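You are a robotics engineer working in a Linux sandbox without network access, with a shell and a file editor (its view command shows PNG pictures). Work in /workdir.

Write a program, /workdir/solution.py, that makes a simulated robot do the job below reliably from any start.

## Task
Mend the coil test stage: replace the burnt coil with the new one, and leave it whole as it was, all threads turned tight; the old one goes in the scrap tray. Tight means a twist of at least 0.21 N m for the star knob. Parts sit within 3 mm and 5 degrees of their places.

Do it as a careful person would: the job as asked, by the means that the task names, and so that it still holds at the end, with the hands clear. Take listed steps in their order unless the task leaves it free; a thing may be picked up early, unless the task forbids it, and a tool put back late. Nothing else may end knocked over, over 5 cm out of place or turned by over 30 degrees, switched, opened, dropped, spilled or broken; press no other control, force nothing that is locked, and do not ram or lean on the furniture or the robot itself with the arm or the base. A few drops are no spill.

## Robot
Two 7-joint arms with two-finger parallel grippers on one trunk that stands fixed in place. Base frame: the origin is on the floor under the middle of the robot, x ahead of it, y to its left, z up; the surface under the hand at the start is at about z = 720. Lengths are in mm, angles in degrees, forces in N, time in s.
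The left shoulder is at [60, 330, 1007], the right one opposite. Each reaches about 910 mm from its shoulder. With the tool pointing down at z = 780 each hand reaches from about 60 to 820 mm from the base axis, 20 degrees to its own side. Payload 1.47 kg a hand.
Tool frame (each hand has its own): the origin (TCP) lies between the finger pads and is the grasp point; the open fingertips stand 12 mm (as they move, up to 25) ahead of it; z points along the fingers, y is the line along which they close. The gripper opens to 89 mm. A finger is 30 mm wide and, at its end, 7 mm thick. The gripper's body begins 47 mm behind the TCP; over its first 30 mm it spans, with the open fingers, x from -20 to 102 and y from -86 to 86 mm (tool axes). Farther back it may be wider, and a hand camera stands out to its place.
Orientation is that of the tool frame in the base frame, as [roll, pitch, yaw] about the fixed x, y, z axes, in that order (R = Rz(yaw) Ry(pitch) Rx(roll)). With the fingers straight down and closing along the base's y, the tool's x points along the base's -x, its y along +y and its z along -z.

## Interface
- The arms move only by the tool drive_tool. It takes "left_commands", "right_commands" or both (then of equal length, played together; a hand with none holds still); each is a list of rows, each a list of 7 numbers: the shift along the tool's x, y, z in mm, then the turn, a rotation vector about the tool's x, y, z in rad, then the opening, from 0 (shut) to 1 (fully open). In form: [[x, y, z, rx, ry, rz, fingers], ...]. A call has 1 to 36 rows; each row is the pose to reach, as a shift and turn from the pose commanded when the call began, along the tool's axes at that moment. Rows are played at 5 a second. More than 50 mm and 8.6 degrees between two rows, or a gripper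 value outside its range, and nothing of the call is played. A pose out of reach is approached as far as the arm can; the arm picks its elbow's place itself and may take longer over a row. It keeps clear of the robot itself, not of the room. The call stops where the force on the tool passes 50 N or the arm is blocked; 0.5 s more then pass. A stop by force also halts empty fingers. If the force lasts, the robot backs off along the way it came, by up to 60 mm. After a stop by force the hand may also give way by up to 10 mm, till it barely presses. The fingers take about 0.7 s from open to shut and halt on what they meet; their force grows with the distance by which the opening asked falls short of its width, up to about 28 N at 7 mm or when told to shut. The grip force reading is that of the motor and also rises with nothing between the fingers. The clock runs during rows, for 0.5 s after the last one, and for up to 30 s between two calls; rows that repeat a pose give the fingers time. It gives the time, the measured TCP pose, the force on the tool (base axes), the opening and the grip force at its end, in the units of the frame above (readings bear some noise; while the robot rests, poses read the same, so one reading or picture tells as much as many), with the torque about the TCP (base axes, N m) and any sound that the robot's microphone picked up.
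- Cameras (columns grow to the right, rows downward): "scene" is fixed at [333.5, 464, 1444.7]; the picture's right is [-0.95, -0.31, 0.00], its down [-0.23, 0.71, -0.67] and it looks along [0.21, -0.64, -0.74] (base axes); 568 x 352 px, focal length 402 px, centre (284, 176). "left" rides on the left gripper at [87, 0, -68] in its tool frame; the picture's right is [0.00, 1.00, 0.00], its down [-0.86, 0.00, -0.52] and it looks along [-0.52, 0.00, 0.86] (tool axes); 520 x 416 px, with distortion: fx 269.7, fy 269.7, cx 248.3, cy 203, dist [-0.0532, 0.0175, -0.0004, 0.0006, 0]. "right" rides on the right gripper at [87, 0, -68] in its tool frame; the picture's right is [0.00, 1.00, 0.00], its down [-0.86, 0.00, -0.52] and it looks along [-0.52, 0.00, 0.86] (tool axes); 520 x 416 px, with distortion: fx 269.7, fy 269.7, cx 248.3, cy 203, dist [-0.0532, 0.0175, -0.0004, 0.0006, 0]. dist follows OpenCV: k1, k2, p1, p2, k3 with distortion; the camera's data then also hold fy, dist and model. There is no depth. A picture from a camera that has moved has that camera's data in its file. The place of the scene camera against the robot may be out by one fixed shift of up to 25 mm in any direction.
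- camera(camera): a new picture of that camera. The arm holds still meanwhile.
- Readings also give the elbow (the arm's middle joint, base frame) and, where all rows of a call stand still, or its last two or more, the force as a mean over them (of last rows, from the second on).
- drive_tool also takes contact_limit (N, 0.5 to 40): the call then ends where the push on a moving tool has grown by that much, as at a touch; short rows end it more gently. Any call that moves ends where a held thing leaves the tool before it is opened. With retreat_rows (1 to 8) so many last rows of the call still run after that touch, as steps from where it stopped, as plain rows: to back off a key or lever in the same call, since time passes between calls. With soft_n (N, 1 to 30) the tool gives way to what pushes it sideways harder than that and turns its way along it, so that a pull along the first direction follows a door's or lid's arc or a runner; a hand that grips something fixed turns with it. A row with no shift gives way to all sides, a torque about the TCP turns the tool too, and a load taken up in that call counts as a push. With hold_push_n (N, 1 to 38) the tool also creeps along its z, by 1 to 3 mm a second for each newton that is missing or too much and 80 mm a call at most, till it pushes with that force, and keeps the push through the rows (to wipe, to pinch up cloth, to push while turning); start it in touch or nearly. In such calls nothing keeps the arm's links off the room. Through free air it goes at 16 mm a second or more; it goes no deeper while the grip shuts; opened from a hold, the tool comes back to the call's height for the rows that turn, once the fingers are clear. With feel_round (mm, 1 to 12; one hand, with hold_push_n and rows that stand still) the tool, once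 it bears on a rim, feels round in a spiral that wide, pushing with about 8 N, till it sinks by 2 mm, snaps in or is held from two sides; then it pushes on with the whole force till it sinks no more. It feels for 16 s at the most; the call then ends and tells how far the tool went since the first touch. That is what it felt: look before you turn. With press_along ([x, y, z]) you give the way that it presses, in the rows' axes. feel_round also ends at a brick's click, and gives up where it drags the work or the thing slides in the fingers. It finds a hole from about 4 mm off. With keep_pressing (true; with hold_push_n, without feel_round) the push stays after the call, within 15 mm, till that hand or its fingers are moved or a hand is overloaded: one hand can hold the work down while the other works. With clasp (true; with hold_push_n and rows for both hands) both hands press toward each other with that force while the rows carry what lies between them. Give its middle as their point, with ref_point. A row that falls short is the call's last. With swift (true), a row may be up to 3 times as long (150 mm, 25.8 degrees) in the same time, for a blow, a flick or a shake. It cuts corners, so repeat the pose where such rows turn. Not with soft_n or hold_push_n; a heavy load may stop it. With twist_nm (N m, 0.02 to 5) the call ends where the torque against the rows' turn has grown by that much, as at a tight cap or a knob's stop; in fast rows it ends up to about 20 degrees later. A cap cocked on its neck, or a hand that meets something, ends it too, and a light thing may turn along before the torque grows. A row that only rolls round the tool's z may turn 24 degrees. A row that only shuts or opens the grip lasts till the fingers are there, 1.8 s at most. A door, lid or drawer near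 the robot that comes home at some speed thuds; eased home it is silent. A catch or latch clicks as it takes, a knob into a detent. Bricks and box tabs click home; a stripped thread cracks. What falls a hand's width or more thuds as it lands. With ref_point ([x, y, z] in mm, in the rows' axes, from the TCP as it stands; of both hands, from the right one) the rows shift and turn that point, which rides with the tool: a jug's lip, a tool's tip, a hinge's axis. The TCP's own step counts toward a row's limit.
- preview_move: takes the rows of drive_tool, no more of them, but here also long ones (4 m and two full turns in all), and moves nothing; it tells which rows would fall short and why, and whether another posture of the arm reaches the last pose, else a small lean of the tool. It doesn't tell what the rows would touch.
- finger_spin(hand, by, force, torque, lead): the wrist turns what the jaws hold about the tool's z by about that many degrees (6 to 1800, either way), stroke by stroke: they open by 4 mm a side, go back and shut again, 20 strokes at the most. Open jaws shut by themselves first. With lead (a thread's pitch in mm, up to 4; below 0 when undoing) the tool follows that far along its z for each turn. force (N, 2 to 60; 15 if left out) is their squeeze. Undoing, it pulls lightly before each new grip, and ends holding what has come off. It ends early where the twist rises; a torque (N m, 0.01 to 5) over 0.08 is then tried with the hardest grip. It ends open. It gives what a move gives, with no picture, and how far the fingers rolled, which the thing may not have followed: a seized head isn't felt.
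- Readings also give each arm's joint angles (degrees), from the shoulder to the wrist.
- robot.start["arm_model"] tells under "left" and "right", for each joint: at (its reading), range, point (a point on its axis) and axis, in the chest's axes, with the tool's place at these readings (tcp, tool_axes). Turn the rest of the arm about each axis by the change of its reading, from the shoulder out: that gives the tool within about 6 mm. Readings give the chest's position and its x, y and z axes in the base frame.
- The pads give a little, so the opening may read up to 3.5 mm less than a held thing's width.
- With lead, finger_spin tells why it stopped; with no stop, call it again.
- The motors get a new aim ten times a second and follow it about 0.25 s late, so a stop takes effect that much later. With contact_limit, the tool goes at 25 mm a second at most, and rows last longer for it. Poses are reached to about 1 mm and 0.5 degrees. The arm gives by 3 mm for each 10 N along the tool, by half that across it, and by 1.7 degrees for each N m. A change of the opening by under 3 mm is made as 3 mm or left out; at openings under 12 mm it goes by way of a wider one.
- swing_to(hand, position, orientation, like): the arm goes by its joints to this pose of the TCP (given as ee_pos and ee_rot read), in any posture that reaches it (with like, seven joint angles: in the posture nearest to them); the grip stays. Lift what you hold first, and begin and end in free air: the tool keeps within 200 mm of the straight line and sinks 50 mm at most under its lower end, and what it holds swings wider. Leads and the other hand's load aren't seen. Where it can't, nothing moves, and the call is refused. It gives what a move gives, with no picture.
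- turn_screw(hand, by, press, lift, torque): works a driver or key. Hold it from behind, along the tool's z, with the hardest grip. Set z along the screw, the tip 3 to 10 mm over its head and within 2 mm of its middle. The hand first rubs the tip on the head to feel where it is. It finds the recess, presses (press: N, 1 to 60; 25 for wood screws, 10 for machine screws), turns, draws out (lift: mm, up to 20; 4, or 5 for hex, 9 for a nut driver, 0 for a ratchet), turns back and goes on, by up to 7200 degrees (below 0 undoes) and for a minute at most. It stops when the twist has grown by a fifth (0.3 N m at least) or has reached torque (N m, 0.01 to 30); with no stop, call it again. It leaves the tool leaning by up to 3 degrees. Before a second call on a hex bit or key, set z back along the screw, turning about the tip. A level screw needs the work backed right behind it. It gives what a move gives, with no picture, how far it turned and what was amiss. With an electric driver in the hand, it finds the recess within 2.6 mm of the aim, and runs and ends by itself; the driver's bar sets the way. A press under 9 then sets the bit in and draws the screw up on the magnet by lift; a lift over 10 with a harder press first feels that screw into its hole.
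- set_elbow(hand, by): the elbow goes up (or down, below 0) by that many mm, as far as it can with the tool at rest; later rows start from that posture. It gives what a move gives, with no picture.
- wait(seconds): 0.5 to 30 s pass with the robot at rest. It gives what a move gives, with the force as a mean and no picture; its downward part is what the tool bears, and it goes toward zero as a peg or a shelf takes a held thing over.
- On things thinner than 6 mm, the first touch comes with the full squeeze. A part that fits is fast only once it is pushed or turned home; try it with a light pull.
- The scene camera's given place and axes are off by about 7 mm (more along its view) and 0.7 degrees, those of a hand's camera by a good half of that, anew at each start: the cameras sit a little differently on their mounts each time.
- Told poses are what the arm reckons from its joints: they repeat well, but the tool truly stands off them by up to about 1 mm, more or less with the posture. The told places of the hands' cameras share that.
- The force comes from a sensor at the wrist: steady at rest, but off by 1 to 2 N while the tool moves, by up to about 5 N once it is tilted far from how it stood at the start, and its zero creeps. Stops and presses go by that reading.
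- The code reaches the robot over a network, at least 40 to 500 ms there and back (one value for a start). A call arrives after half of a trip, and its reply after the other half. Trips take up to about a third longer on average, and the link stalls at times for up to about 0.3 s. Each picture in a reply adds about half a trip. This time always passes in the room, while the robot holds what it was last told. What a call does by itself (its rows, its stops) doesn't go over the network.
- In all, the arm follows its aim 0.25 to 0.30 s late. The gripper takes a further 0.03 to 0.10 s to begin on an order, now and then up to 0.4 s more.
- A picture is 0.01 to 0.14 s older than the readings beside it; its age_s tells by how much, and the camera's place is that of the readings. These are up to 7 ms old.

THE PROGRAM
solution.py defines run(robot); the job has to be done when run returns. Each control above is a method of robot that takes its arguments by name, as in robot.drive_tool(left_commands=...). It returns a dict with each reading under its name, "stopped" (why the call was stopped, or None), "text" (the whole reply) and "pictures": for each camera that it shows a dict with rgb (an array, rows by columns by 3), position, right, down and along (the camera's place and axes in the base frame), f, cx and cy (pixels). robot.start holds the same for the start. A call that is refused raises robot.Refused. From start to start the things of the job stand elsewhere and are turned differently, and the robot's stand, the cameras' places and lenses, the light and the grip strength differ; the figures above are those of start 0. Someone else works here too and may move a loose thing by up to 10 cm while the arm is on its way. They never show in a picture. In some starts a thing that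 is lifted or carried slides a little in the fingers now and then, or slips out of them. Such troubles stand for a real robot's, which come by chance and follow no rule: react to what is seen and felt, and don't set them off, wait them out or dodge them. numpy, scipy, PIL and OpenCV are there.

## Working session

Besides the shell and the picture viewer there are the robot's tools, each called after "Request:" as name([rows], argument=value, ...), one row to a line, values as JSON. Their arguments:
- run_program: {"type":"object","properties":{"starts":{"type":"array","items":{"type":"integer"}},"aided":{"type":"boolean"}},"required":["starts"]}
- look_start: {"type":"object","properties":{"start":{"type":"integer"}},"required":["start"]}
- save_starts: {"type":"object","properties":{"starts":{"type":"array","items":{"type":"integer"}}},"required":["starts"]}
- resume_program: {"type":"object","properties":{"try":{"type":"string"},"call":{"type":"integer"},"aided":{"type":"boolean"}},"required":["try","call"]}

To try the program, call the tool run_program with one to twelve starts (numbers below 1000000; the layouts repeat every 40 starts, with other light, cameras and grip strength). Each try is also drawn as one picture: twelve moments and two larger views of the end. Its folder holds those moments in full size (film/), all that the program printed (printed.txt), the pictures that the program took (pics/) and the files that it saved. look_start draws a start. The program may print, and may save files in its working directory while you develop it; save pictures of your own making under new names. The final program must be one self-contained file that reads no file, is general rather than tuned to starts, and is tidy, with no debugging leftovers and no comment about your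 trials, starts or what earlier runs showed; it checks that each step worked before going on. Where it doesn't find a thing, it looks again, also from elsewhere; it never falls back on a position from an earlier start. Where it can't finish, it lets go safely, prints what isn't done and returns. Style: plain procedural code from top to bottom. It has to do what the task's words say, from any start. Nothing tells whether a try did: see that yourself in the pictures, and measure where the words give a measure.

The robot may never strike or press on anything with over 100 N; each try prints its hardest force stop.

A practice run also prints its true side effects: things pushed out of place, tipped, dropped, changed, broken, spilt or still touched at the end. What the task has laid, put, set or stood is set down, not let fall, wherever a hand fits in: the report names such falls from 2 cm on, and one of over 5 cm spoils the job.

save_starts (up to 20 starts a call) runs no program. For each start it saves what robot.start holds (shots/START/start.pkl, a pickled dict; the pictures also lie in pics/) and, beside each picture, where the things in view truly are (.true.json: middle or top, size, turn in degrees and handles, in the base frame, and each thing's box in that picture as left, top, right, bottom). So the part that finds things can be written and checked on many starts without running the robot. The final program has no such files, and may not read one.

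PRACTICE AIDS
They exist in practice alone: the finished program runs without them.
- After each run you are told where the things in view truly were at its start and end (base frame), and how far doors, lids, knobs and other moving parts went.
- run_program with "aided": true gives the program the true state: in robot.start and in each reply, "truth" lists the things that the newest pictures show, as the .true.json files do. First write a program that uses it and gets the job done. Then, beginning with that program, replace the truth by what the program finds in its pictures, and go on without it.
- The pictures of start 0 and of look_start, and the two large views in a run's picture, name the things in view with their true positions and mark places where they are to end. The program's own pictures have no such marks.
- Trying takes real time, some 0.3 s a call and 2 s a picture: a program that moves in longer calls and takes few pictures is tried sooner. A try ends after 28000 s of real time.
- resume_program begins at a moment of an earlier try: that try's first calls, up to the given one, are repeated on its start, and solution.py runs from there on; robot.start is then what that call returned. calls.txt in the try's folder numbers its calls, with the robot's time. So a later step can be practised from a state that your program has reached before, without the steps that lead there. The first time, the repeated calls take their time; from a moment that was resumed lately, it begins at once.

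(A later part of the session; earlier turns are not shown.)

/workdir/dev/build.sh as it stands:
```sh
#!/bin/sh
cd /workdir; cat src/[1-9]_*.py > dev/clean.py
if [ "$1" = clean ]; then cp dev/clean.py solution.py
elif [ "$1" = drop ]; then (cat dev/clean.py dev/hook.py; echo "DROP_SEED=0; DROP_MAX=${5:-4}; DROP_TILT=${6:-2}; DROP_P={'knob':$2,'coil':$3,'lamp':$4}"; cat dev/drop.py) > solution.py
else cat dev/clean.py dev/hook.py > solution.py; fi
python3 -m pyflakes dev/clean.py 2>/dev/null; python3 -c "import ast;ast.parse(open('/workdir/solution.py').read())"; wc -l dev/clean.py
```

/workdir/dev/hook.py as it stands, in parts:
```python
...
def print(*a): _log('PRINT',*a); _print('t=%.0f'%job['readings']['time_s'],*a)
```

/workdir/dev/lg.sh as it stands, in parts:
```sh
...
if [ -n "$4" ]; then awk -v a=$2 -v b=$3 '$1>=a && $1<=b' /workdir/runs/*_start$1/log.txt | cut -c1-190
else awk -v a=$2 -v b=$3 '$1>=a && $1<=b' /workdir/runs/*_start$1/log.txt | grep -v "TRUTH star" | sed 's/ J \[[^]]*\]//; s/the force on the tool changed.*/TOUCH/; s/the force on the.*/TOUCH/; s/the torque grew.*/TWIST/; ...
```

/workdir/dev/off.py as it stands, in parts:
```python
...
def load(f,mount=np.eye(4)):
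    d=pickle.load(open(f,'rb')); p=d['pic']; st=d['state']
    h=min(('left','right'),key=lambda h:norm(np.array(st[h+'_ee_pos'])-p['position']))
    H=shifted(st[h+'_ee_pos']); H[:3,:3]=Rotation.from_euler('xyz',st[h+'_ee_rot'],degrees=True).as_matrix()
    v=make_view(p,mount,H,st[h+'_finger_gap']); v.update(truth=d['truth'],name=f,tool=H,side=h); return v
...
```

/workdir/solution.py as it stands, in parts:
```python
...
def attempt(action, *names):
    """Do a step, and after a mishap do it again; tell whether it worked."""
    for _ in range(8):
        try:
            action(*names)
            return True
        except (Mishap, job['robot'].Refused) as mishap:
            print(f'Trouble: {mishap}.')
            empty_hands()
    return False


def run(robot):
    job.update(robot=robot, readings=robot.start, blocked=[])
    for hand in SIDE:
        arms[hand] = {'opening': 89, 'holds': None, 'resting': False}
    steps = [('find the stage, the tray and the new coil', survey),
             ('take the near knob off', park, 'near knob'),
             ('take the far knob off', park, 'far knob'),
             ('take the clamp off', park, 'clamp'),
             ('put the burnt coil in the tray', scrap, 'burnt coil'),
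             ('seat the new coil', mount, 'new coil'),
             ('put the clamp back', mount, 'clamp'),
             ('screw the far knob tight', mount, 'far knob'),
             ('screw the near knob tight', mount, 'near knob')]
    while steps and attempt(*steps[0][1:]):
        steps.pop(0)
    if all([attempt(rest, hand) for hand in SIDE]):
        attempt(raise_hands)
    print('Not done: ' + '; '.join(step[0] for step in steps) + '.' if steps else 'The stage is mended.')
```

```bash
cd /workdir && grep -n camera runs/037_start541/calls.txt | awk '{printf "%s(%s) ", $1,$2}' | fold -w 200; echo; ls runs/037_start541/pics | grep png | tr '\n' ' ' | fold -w 200; echo; sed -n 215,275p runs/037_start541/calls.txt | awk '{printf "%s %s %s; ", $1,$2,$4}' | fold -w 200
```

```text
4:4(4.9) 6:6(6.3) 10:10(27.1) 13:13(32.4) 16:16(34.9) 19:19(38.5) 24:24(52.0) 27:27(57.4) 30:30(59.9) 33:33(63.6) 36:36(69.0) 42:42(82.0) 114:114(212.4) 118:118(217.7) 190:190(350.2) 195:195(355.8) 21
0:210(381.5) 217:217(393.8) 227:227(408.2) 234:234(421.5) 241:241(433.8) 253:253(451.6) 256:256(456.8) 259:259(464.9) 262:262(470.0) 265:265(473.8) 268:268(480.3) 271:271(483.5) 274:274(487.6) 279:279
(499.9) 282:282(503.7) 285:285(511.1) 288:288(515.0) 291:291(518.5) 295:295(529.7) 298:298(535.6) 301:301(543.7) 304:304(548.7) 307:307(552.5) 310:310(559.0) 313:313(562.3) 316:316(566.3) 320:320(577.
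6) 323:323(582.2) 326:326(588.8) 329:329(591.9) 332:332(596.1) 337:337(609.7) 340:340(614.8) 343:343(623.0) 346:346(628.0) 349:349(631.8) 352:352(638.2) 355:355(641.3) 358:358(645.4) 363:363(657.9) 36
6:366(662.5) 369:369(669.3) 372:372(673.2) 375:375(676.5) 379:379(687.0) 382:382(692.9) 385:385(701.1) 388:388(706.2) 391:391(711.0) 394:394(717.5) 397:397(721.5) 400:400(724.8) 404:404(734.7) 407:407
(738.6) 410:410(745.2) 413:413(748.3) 416:416(751.5) 421:421(764.8) 424:424(770.0) 427:427(778.9) 430:430(784.0) 433:433(787.7) 436:436(794.1) 439:439(797.3) 442:442(800.5) 446:446(810.0) 449:449(813.
7) 452:452(820.2) 455:455(824.0) 458:458(827.4) 462:462(837.5) 465:465(842.8) 468:468(850.9) 471:471(855.9) 474:474(859.6) 477:477(866.0) 480:480(869.3) 483:483(872.7) 488:488(885.3) 491:491(889.9) 49
4:494(896.3) 497:497(899.4) 500:500(902.6) 505:505(915.7) 508:508(920.9) 511:511(929.0) 514:514(934.0) 517:517(937.9) 520:520(944.2) 523:523(947.3) 526:526(950.5) 530:530(960.2) 533:533(964.0) 536:536
(970.4) 539:539(973.5) 542:542(976.9) 
000_left.png 000_right.png 000_scene.png 004_right.png 007_left.png 012_right.png 016_right.png 019_right.png 023_right.png 030_left.png 034_left.png 037_left.png 041_left.png 045_left.png 053_right.p
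ng 141_right.png 145_right.png 226_right.png 231_right.png 247_right.png 255_left.png 265_left.png 273_left.png 281_right.png 293_right.png 297_right.png 300_right.png 303_right.png 306_right.png 310_
right.png 313_right.png 316_right.png 321_left.png 324_left.png 328_left.png 331_left.png 334_left.png 338_right.png 341_right.png 345_right.png 348_right.png 351_right.png 354_right.png 357_right.png
 360_right.png 365_left.png 368_left.png 371_left.png 374_left.png 377_left.png 383_right.png 386_right.png 389_right.png 392_right.png 395_right.png 399_right.png 402_right.png 405_right.png 410_left
.png 413_left.png 416_left.png 420_left.png 423_left.png 427_right.png 430_right.png 433_right.png 436_right.png 440_right.png 443_right.png 446_right.png 449_right.png 453_left.png 456_left.png 459_l
eft.png 463_left.png 466_left.png 471_right.png 474_right.png 477_right.png 480_right.png 484_right.png 487_right.png 490_right.png 493_right.png 497_left.png 500_left.png 503_left.png 506_left.png 50
9_left.png 514_right.png 517_right.png 520_right.png 523_right.png 526_right.png 529_right.png 532_right.png 535_right.png 541_left.png 544_left.png 547_left.png 550_left.png 553_left.png 558_right.pn
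g 561_right.png 565_right.png 568_right.png 571_right.png 574_right.png 577_right.png 580_right.png 584_left.png 587_left.png 590_left.png 593_left.png 597_left.png 
215 392.5 drive_tool; 216 393.6 wait; 217 393.8 camera; 218 395.3 drive_tool; 219 397.2 drive_tool; 220 398.4 drive_tool; 221 399.6 wait; 222 401.1 drive_tool; 223 403.4 drive_tool; 224 404.6 drive_to
ol; 225 406.9 drive_tool; 226 408.0 wait; 227 408.2 camera; 228 412.5 drive_tool; 229 413.6 wait; 230 417.4 drive_tool; 231 418.7 drive_tool; 232 420.2 drive_tool; 233 421.4 wait; 234 421.5 camera; 23
5 424.0 drive_tool; 236 424.9 drive_tool; 237 427.5 drive_tool; 238 430.2 drive_tool; 239 432.5 drive_tool; 240 433.7 wait; 241 433.8 camera; 242 435.2 drive_tool; 243 436.9 drive_tool; 244 438.2 driv
e_tool; 245 439.4 wait; 246 440.9 drive_tool; 247 443.1 drive_tool; 248 444.3 drive_tool; 249 446.0 drive_tool; 250 448.9 drive_tool; 251 450.4 drive_tool; 252 451.5 wait; 253 451.6 camera; 254 455.5 
drive_tool; 255 456.6 wait; 256 456.8 camera; 257 463.6 drive_tool; 258 464.7 wait; 259 464.9 camera; 260 468.7 drive_tool; 261 469.8 wait; 262 470.0 camera; 263 472.5 drive_tool; 264 473.6 wait; 265 
473.8 camera; 266 479.0 drive_tool; 267 480.1 wait; 268 480.3 camera; 269 482.2 drive_tool; 270 483.4 wait; 271 483.5 camera; 272 486.3 drive_tool; 273 487.5 wait; 274 487.6 camera; 275 494.0 drive_to
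ol; 
```

```bash
cd /workdir && python3 - <<'E'
import cv2,numpy as np,json
d='runs/037_start541/pics/'
ns=['281_right','293_right','297_right','300_right','303_right','306_right']
ims=[]
for n in ns:
    im=cv2.imread(d+n+'.png'); j=json.load(open(d+n+'.json')); print(n,j.get('position'))
    cv2.putText(im,n,(5,20),0,0.7,(0,255,255),2); ims.append(im)
cv2.imwrite('dev/a.png',np.vstack([np.hstack(ims[:3]),np.hstack(ims[3:])]))
E
```

```text
281_right [757.3, -263.3, 885.1]
293_right [802.8, -166.1, 977.7]
297_right [672.2, -111.6, 977.6]
300_right [706.9, -270.4, 977.8]
303_right [646.3, -20.0, 1027.7]
306_right [605.5, -259.0, 1037.6]
```

View /workdir/dev/a.png

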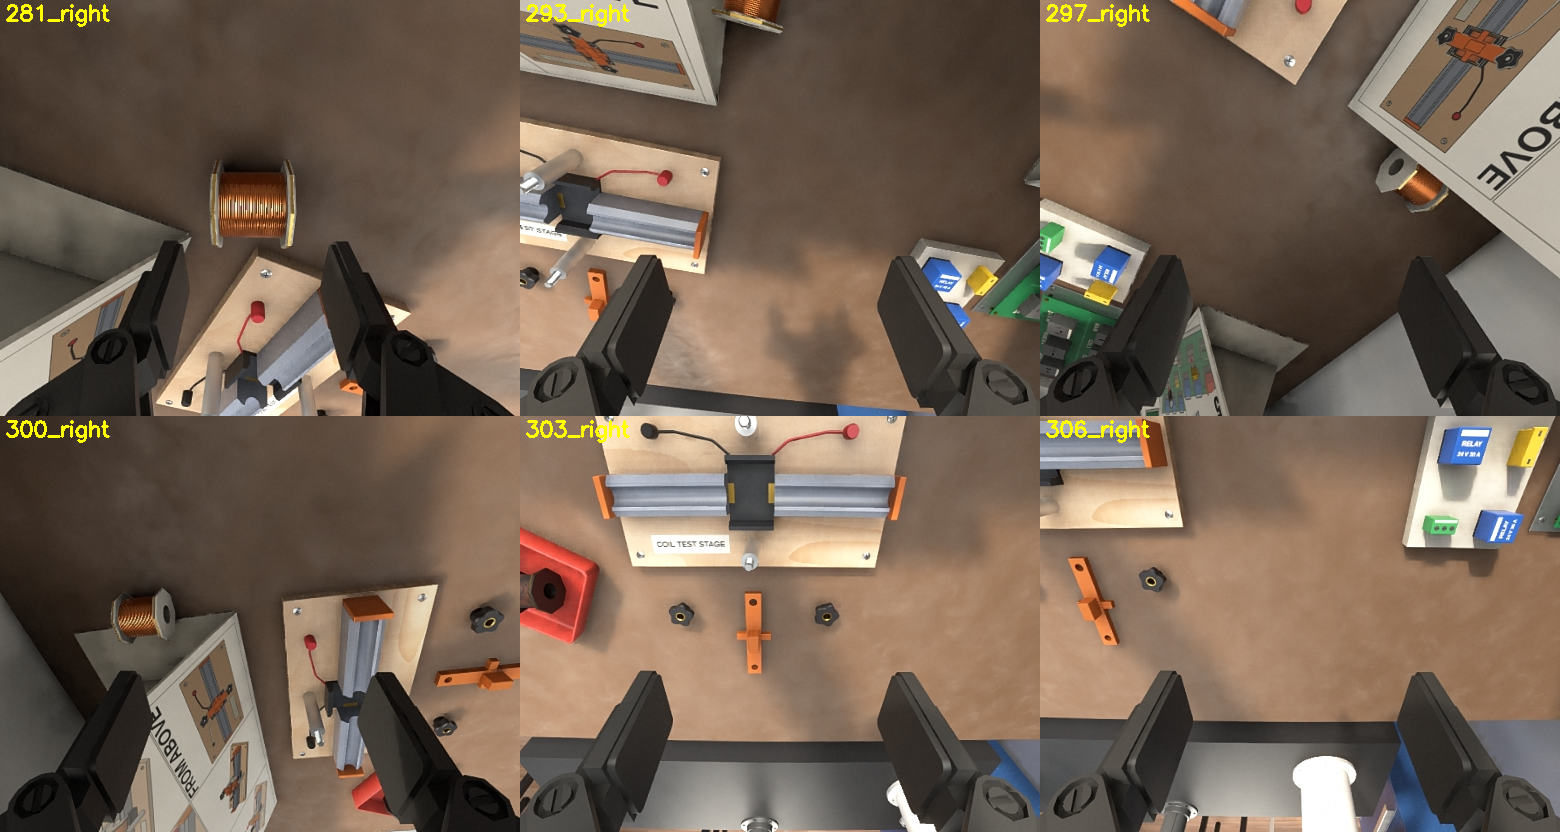

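```bash
cd /workdir && sh dev/build.sh && python3 - <<'E'
s=open('/workdir/solution.py').read()
s=s.replace("    while steps and attempt(","    steps = steps[:6]\n    while steps and attempt(").replace("    for _ in range(8):\n        try:\n            action","    for _ in range(2):\n        try:\n            action")
open('/workdir/solution.py','w').write(s)
E
grep -n "steps\[:6\]" solution.py; grep -n -A2 "def attempt" solution.py
```

```text
1436 dev/clean.py
1432:    steps = steps[:6]
1407:def attempt(action, *names):
1408-    """Do a step, and after a mishap do it again; tell whether it worked."""
1409-    for _ in range(2):
```

Request:
run_program(starts=[541,511], aided=true)

```text
start 541: the program ran to its end; ended at 483 s after 268 calls; force stops 0; side effects: none; picture: runs/038_start541/film.png
truly, at the start (base frame, mm): new coil middle [721.0, -185.0, 745.0], turned 26.0 degrees; coil clamp middle [615.0, 0.0, 799.0], turned -90.0 degrees; star knob middle [562.0, 0.0, 803.0], turned -90.0 degrees; star knob middle [668.0, 0.0, 803.0], turned -90.0 degrees; burnt coil middle [615.0, 0.0, 761.0], turned -90.0 degrees; scrap top [514.0, 261.0, 724.0], turned -119.0 degrees; terminal block middle [545.0, -415.0, 741.0], turned -90.0 degrees; blue relay middle [615.0, -415.0, 744.0], turned -90.0 degrees; blue relay middle [545.0, -475.0, 744.0], turned 0.0 degrees; scrap tray middle [514.0, 261.0, 735.0], turned -119.0 degrees; left parts holder middle [580.0, -445.0, 728.0], turned -90.0 degrees; yellow fuse middle [615.0, -475.0, 741.0], turned 0.0 degrees
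truly, at the end (base frame, mm): new coil middle [614.0, 0.0, 761.0], turned 90.0 degrees; coil clamp middle [435.0, 3.0, 733.0], turned -90.0 degrees; star knob middle [474.0, -89.0, 729.0], turned 144.0 degrees; star knob middle [475.0, 92.0, 729.0], turned 144.0 degrees; burnt coil middle [514.0, 259.0, 749.0], turned -90.0 degrees; scrap top [514.0, 261.0, 724.0], turned -119.0 degrees; scrap tray middle [514.0, 261.0, 735.0], turned -119.0 degrees; terminal block middle [545.0, -415.0, 741.0], turned -90.0 degrees; blue relay middle [615.0, -415.0, 744.0], turned -90.0 degrees; blue relay middle [545.0, -475.0, 744.0], turned 0.0 degrees; left parts holder middle [580.0, -445.0, 728.0], turned -90.0 degrees; yellow fuse middle [615.0, -475.0, 741.0], turned 0.0 degrees; leaflet middle [832.0, 84.0, 853.0], turned -88.0 degrees
t=483 The stage is mended.

start 511: the program ran to its end; ended at 470 s after 267 calls; force stops 0; side effects: none; picture: runs/038_start511/film.png
truly, at the start (base frame, mm): new coil middle [795.0, -237.0, 745.0], turned -60.0 degrees; coil clamp middle [665.0, 100.0, 799.0], turned -90.0 degrees; star knob middle [612.0, 100.0, 803.0], turned -90.0 degrees; star knob middle [718.0, 100.0, 803.0], turned -90.0 degrees; burnt coil middle [665.0, 100.0, 761.0], turned -90.0 degrees; scrap top [661.0, 341.0, 724.0], turned -106.0 degrees; terminal block middle [595.0, -315.0, 741.0], turned -90.0 degrees; blue relay middle [665.0, -315.0, 744.0], turned -90.0 degrees; blue relay middle [595.0, -375.0, 744.0], turned 0.0 degrees; left parts holder middle [630.0, -345.0, 728.0], turned -90.0 degrees; scrap tray middle [661.0, 341.0, 735.0], turned -106.0 degrees; yellow fuse middle [665.0, -375.0, 741.0], turned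 0.0 degrees
truly, at the end (base frame, mm): new coil middle [666.0, 100.0, 761.0], turned -90.0 degrees; coil clamp middle [485.0, 101.0, 733.0], turned -90.0 degrees; star knob middle [525.0, 9.0, 729.0], turned -147.0 degrees; star knob middle [525.0, 189.0, 729.0], turned -153.0 degrees; burnt coil middle [661.0, 339.0, 749.0], turned -90.0 degrees; scrap top [661.0, 341.0, 724.0], turned -106.0 degrees; terminal block middle [595.0, -315.0, 741.0], turned -90.0 degrees; blue relay middle [595.0, -375.0, 744.0], turned 0.0 degrees; blue relay middle [665.0, -315.0, 744.0], turned -90.0 degrees; left parts holder middle [630.0, -345.0, 728.0], turned -90.0 degrees; scrap tray middle [661.0, 341.0, 735.0], turned -106.0 degrees; yellow fuse middle [665.0, -375.0, 741.0], turned 0.0 degrees
t=470 The stage is mended.
```

```bash
cd /workdir && cp dev/final_v2.py solution.py; for s in 541 511; do echo == $s; awk '/PLAN new coil/{f=1} f' runs/038_start$s/log.txt | grep -v "TRUTH star" | sed 's/ J \[[^]]*\]//; s/the force on the.*/TOUCH/' | cut -c1-160 | head -24; done; ls -d runs/*_start511; grep -n camera runs/034_start511/calls.txt | sed -n 18,28p; ls runs/034_start511/pics | grep png | sed -n 20,32p
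```

```text
== 541
 421.9   PLAN new coil right -243.2 0 way 0.0 0.0s
 424.4 take_up/hover_over/open_fingers r [419.3, -400.9, 998.1] y-180.3 l-0.0 g60.0 F [-0.2, 0.0, -0.1] Tz -0.01 
 425.3 rest/cross_to/move l [512.7, 259.2, 855.8] y180.2 l-0.1 g59.5 F [1.0, -0.2, -0.5] Tz -0.01 
 427.2 cross_to/fly/move l [418.9, 400.4, 999.1] y180.2 l-0.0 g59.5 F [1.0, 0.0, -0.4] Tz -0.01 
 430.7 cross_to/fly/move r [721.2, -186.1, 857.6] y-243.1 l-0.2 g60.0 F [-0.1, 0.0, 0.0] Tz -0.01 
 433.8 travel/cross_to/move r [720.1, -185.8, 817.3] y-243.1 l0.3 g60.0 F [0.0, 0.3, 0.5] Tz 0.0 
 434.9 LOOK v021 right stage ([614.7, -0.6], -0.28)
 434.9   SEE v021 refit new coil 0.93 ([720.2, -185.0, 745.0], 115.6, 'tilt', 0.0) TRUE [([721.0, -185.0, 745.0], 26.0, 0)] 0.0s
 436.6 come_down/cross_to/move r [719.4, -184.5, 803.5] y-244.7 l-0.0 g60.0 F [0.1, 0.2, 0.1] Tz -0.01 
 438.5 come_down/cross_to/move r [720.3, -185.5, 778.6] y-244.4 l0.1 g60.0 F [0.2, -0.3, 0.3] Tz -0.01 
 439.8 take_up/come_down/move r [720.2, -185.5, 772.9] y-244.4 l0.1 g60.0 F [0.4, -0.1, 0.2] Tz -0.02 
 442.2 fetch/take_up/close_on r [720.5, -185.5, 773.3] y-244.4 l0.1 g44.0 F [0.4, 0.2, 0.5] Tz -0.01 
 444.5 take_up/lift/move r [720.1, -185.2, 803.0] y-244.4 l0.0 g44.0 F [-0.1, -0.2, -1.6] Tz 0.0 
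 445.8 hold_over_seat/cross_to/move r [719.6, -184.7, 878.9] y-244.4 l-0.0 g44.0 F [0.2, -0.2, -1.3] Tz -0.01 
 448.4 cross_to/fly/move r [615.5, -0.3, 877.9] y-180.5 l-0.0 g44.0 F [-0.3, -0.2, -1.6] Tz -0.01 
 451.1 hold_over_seat/cross_to/move r [615.6, -1.4, 828.4] y-180.1 l-0.0 g44.0 F [0.1, 0.2, -1.5] Tz -0.01 
 452.2 LOOK v022 right stage ([614.3, 0.5], -0.29)
 452.2   SEE v022 held True new coil 0.89 ([615.5, -0.3, 798.7], 180.0, 'tilt', 0.1) TRUE [([616.0, -1.0, 798.0], 90.0, 0)] 0.1s
 453.7 touch_down/cross_to/move r [614.0, -0.2, 821.0] y-180.0 l-0.0 g44.0 F [0.1, -0.1, -1.1] Tz 0.0 
 455.7 touch_down/settle/move r [614.1, -0.3, 820.7] y-180.6 l0.2 g44.0 F [0.0, 0.0, -1.4] Tz -0.01 
 462.1 put_on_stage/touch_down/move r [615.3, -0.3, 791.7] y-180.6 l-0.0 g44.0 F [0.4, 0.0, 0.5] Tz -0.02 stopped in row 23 (right hand): TOUCH
 463.8 put_on_stage/centre_in_cradle/open_fingers r [614.4, -0.5, 791.5] y-180.6 l-0.0 g59.5 F [0.0, -0.3, 0.3] Tz -0.01 
 464.9 LOOK v023 right stage ([614.2, 0.3], -0.28)
 466.7 put_on_stage/let_go/move r [614.7, -0.3, 836.9] y-180.6 l-0.0 g59.5 F [0.1, 0.1, -0.3] Tz -0.01 
== 511
 406.9   PLAN new coil right -150.9 -12 way 0.0 0.0s
 408.5 take_up/hover_over/open_fingers r [420.1, -400.0, 999.8] y-180.1 l-0.0 g60.1 F [0.2, -0.7, 0.7] Tz 0.0 
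 409.4 rest/cross_to/move l [659.7, 339.3, 855.3] y180.2 l-0.2 g59.5 F [-1.0, 0.1, 0.2] Tz 0.0 
 411.8 cross_to/fly/move l [420.5, 401.3, 1001.6] y179.7 l-0.2 g59.5 F [-0.6, 0.5, 0.9] Tz -0.02 
 415.6 cross_to/fly/move r [792.8, -238.1, 857.2] y-150.9 l-12.0 g60.1 F [0.2, -0.9, 0.1] Tz 0.02 
 417.9 travel/cross_to/move r [792.7, -236.8, 820.9] y-150.9 l-11.9 g60.1 F [0.3, -0.6, 0.9] Tz 0.02 
 419.0 LOOK v021 right stage ([664.8, 100.8], 0.26)
 419.0   SEE v021 refit new coil 0.88 ([794.9, -235.9, 745.0], 30.2, 'tilt', 0.0) TRUE [([795.0, -237.0, 745.0], -60.0, 0)] 0.0s
 421.5 come_down/cross_to/move r [791.8, -237.7, 804.1] y-149.9 l-12.0 g60.1 F [0.0, -1.0, 0.4] Tz 0.02 
 423.2 come_down/cross_to/move r [792.6, -237.0, 779.6] y-149.4 l-12.0 g60.1 F [0.2, -0.5, 0.6] Tz 0.02 
 424.5 take_up/come_down/move r [792.2, -237.6, 774.7] y-149.9 l-12.3 g60.1 F [0.6, -1.0, 0.7] Tz 0.05 
 426.9 fetch/take_up/close_on r [792.3, -237.8, 774.8] y-149.9 l-12.3 g43.9 F [0.5, -0.9, 0.5] Tz 0.04 
 429.2 take_up/lift/move r [791.9, -237.9, 804.3] y-149.9 l-12.3 g43.9 F [0.3, -0.7, -1.3] Tz 0.02 
 430.3 hold_over_seat/cross_to/move r [792.0, -236.7, 881.3] y-149.9 l-12.3 g43.9 F [0.9, -0.6, -1.4] Tz 0.03 
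 433.0 cross_to/fly/move r [662.6, 98.8, 879.0] y-180.0 l-12.5 g43.9 F [0.7, -0.8, -0.9] Tz 0.01 
 435.7 hold_over_seat/cross_to/move r [660.4, 102.1, 829.5] y-179.9 l-12.1 g43.9 F [0.6, -1.1, -1.1] Tz 0.04 
 436.9 LOOK v022 right stage ([664.8, 102.0], -0.02)
 436.9   SEE v022 held True new coil 0.85 ([662.6, 103.0, 799.7], 0.1, 'tilt', 0.2) TRUE [([663.0, 102.0, 800.0], -90.0, 0)] 0.1s
 438.3 touch_down/cross_to/move r [662.5, 101.0, 820.1] y-179.9 l-12.4 g43.9 F [0.6, -0.6, -1.4] Tz 0.03 
 440.4 touch_down/settle/move r [662.1, 102.0, 821.0] y-179.9 l-12.4 g43.9 F [0.6, -0.7, -1.3] Tz 0.02 
 442.4 touch_down/settle/move r [662.7, 100.9, 820.8] y-179.9 l-12.4 g43.9 F [0.4, -0.7, -1.0] Tz 0.02 
 449.0 put_on_stage/touch_down/move r [663.3, 100.8, 790.8] y-179.9 l-12.4 g43.9 F [0.1, -0.9, 1.0] Tz 0.02 stopped in row 24 (right hand): TOUCH
 450.3 put_on_stage/centre_in_cradle/open_fingers r [663.2, 100.9, 790.8] y-179.8 l-12.7 g59.5 F [0.5, -0.5, 0.9] Tz 0.02 
 451.4 LOOK v023 right stage ([664.9, 102.2], -0.02)
runs/034_start511
runs/038_start511
214:214 390.2 s camera
224:224 405.1 s camera
231:231 418.9 s camera
238:238 431.2 s camera
250:250 448.8 s camera
253:253 454.0 s camera
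256:256 462.2 s camera
259:259 467.4 s camera
262:262 471.1 s camera
265:265 477.4 s camera
268:268 480.7 s camera
244_left.png
250_left.png
261_left.png
268_left.png
276_right.png
289_right.png
292_right.png
295_right.png
298_right.png
301_right.png
305_right.png
308_right.png
311_right.png
```

```bash
cd /workdir && python3 - <<'E'
import glob,re
for f in sorted(glob.glob('runs/*/log.txt')):
    L=open(f).read().split('\n')
    for i,l in enumerate(L):
        if 'PRINT' in l and 'coil slipped' in l and not any('FORCED' in x for x in L[max(0,i-14):i]):
            mv=[x for x in L[max(0,i-8):i] if ' J [' in x]
            k=[j for j,x in enumerate(mv) if 'open_fingers' in x]
            m=mv[k[-1]-1] if k and k[-1]>0 else ''
            name='new coil' if 'new' in l else 'burnt coil'
            nxt=[x for x in L[i:i+60] if 'SEE' in x and name in x]
            print(f.split('/')[1],name,'|',re.sub(r' g[0-9].*','',m)[7:],'|',re.sub(r'.*(spot|refit) ','',nxt[0])[:75] if nxt else '')
E
echo; python3 - <<'E'
import pickle,glob,json,numpy as np
out=[]
for s in range(40):
    T={}
    for f in glob.glob(f'/workdir/shots/{s}/pics/*.true.json')+glob.glob(f'/workdir/shots/{s}/*.true.json'):
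        d=json.load(open(f))
        for t in (d if isinstance(d,list) else d.get('things',[])):
            if 'centre' in t: T[t['name']]=t
    if 'new coil' in T and 'burnt coil' in T:
        a=np.array(T['new coil']['centre']); b=np.array(T['burnt coil']['centre'])
        out.append('%d:(%d,%d) rel(%d,%d)'%(s,a[0],a[1],a[0]-b[0],a[1]-b[1]))
print('; '.join(out))
E
```

```text
013_start143 new coil | travel/cross_to/move r [638.1, -234.2, 880.2] y-163.1 l-0.5 | new coil True 0.98 ([648.9, -303.3, 745.0], 26.2, 'tilt', 0.0) ('TRUE', [64
018_start200 new coil | hold_over_seat/cross_to/move r [491.7, -96.5, 810.3] y-106.1 l-30.0 | new coil 0.98 ([480.3, -109.1, 745.0], 95.8, 'tilt', 0.0) TRUE [([480.0, -1
018_start200 new coil | cross_to/cross_to/move r [479.6, -109.3, 879.7] y-84.3 l0.2 | new coil 0.00  TRUE [([500.0, -109.0, 742.0], 117.0, 90)] 0.0s
018_start200 new coil | cross_to/cross_to/move r [496.7, -103.2, 801.8] y-62.8 l23.7 | new coil 0.00  TRUE [([510.0, -128.0, 742.0], -48.0, 90)] 0.0s
018_start205 new coil | hold_over_seat/cross_to/move l [531.2, -28.3, 880.8] y167.3 l-0.0 | new coil 0.00  TRUE [([586.0, -179.0, 745.0], 123.0, 90)] 0.0s
018_start205 new coil | touch_down/settle/move r [663.1, 100.9, 819.7] y-180.0 l-11.5 | new coil 0.93 ([662.2, 99.5, 761.0], 0.1, 'tilt', 0.0) TRUE [([662.0, 100.0
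018_start211 new coil | cross_to/fly/move r [630.1, -50.8, 879.7] y-164.2 l0.1 | new coil 0.88 ([465.9, -37.7, 745.0], 46.6, 'tilt', 0.0) TRUE [([467.0, -37
019_start211 new coil | cross_to/fly/move l [547.7, -51.9, 879.7] y136.5 l-4.1 | new coil 0.58 ([532.1, 30.1, 758.9], -142.3, 'tilt', 34.9) TRUE [([528.0, 3
019_start214 burnt coil | put_in_tray/cross_to/move l [523.3, 162.8, 880.5] y100.3 l-0.0 | burnt coil 0.51 ([549.0, 178.8, 766.0], -174.5, 'tilt', 90.0) TRUE [([554.0
019_start221 new coil | take_up/lift/move r [721.3, -184.9, 799.7] y-244.7 l-0.0 | new coil 0.96 ([723.5, -183.6, 745.0], 114.9, 'tilt', 0.0) TRUE [([723.0, -
020_start233 new coil | take_up/lift/move r [651.2, -31.2, 833.6] y-79.4 l-27.7 | new coil 0.96 ([663.1, -2.1, 759.0], 90.6, 'tilt', 22.5) TRUE [([665.0, 0.0
020_start238 new coil | hold_over_seat/cross_to/move r [614.3, -199.4, 895.6] y-109.3 l0.4 | new coil 0.98 ([713.3, -297.1, 745.0], 34.2, 'tilt', 0.0) TRUE [([715.0, -2
024_start284 new coil | hold_over_seat/cross_to/move l [615.6, 100.5, 862.9] y179.9 l-0.1 | new coil 0.93 ([633.6, 103.7, 769.2], 100.1, 'tilt', 15.1) TRUE [([633.0, 1
024_start284 new coil | take_up/lift/move l [626.5, 102.7, 813.7] y28.9 l24.4 | new coil 0.91 ([636.1, 99.7, 771.7], 89.7, 'tilt', 14.6) TRUE [([634.0, 99.
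024_start290 new coil | hold_over_seat/cross_to/move r [554.2, -223.3, 880.1] y-185.3 l-0.0 | new coil 0.00  TRUE [([539.0, -160.0, 742.0], 2.0, 90)] 0.0s
026_start304 burnt coil | put_in_tray/cross_to/move l [614.7, -0.6, 880.5] y180.5 l-0.0 | burnt coil 0.91 ([630.7, 0.4, 765.8], 89.0, 'tilt', 18.1) TRUE [([630.0, 0.
026_start312 new coil | hold_over_seat/cross_to/move l [485.0, -82.7, 879.1] y61.3 l-0.0 | new coil 0.96 ([478.3, -66.1, 745.0], 66.6, 'tilt', 0.0) TRUE [([477.0, -66
026_start312 new coil | cross_to/fly/move l [517.4, -33.0, 878.7] y99.3 l-0.3 | new coil 0.99 ([417.1, -19.2, 742.0], 92.4, 'tilt', 90.0) TRUE [([416.0, -2
028_start327 burnt coil | put_in_tray/cross_to/move l [664.0, -50.8, 880.2] y180.3 l-6.2 | burnt coil 0.77 ([703.5, -74.7, 768.4], 47.1, 'tilt', 23.4) TRUE [([703.0, 
028_start336 new coil | take_up/lift/move r [558.0, -257.2, 802.9] y-112.8 l-0.3 | new coil 0.95 ([529.1, -247.2, 745.0], 56.3, 'tilt', 0.0) TRUE [([529.0, -2
031_start418 new coil | take_up/lift/move r [527.9, -181.6, 804.3] y-181.8 l-0.0 | new coil 0.91 ([525.5, -163.4, 745.0], 173.3, 'tilt', 0.0) TRUE [([526.0, -
031_start418 new coil | take_up/lift/move r [525.6, -163.6, 802.0] y-186.7 l-0.1 | new coil 0.94 ([523.0, -164.0, 745.0], 172.7, 'tilt', 0.0) TRUE [([524.0, -
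032_start429 new coil | take_up/lift/move r [436.2, -183.6, 803.1] y-164.6 l-0.2 | new coil 0.89 ([442.2, -181.6, 745.0], 18.9, 'tilt', 0.0) TRUE [([442.0, -1

0:(478,-278) rel(-137,-178); 1:(435,-184) rel(-180,-184); 2:(533,6) rel(-132,-94); 3:(461,-244) rel(-154,-194); 4:(482,-138) rel(-133,-238); 5:(532,-29) rel(-133,-129); 6:(364,-174) rel(-251,-174); 7:(566,-257) rel(-99,-207); 8:(453,-305) rel(-162,-205); 9:(389,-223) rel(-226,-173); 10:(519,-161) rel(-146,-61); 11:(448,-55) rel(-217,-5); 12:(568,-164) rel(-47,-214); 13:(671,-272) rel(6,-222); 14:(613,-243) rel(-52,-293); 15:(456,16) rel(-209,66); 16:(558,-259) rel(-57,-209); 17:(594,-226) rel(-71,-176); 18:(529,-182) rel(-136,-132); 19:(468,30) rel(-147,-70); 20:(608,-228) rel(-7,-228); 21:(721,-185) rel(106,-185); 22:(571,-243) rel(-44,-243); 23:(656,-351) rel(41,-251); 24:(655,-216) rel(40,-216); 25:(454,-100) rel(-211,-50); 26:(510,-261) rel(-105,-261); 27:(462,-299) rel(-203,-199); 28:(455,7) rel(-160,-43); 29:(436,-185) rel(-229,-135); 30:(658,-224) rel(43,-174); 31:(795,-238) rel(130,-338); 32:(484,-83) rel(-131,-133); 33:(678,-228) rel(13,-228); 34:(659,-155) rel(-6,-205); 35:(605,-279) rel(-60,-329); 36:(533,-210) rel(-82,-210); 37:(474,-55) rel(-141,-105); 38:(601,-242) rel(-64,-192); 39:(510,-102) rel(-105,-152)
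```

```bash
cd /workdir && cmp solution.py dev/final_v2.py && cmp solution.py runs/037_start543/solution.py && echo "final file in place"
```

```text
final file in place
```

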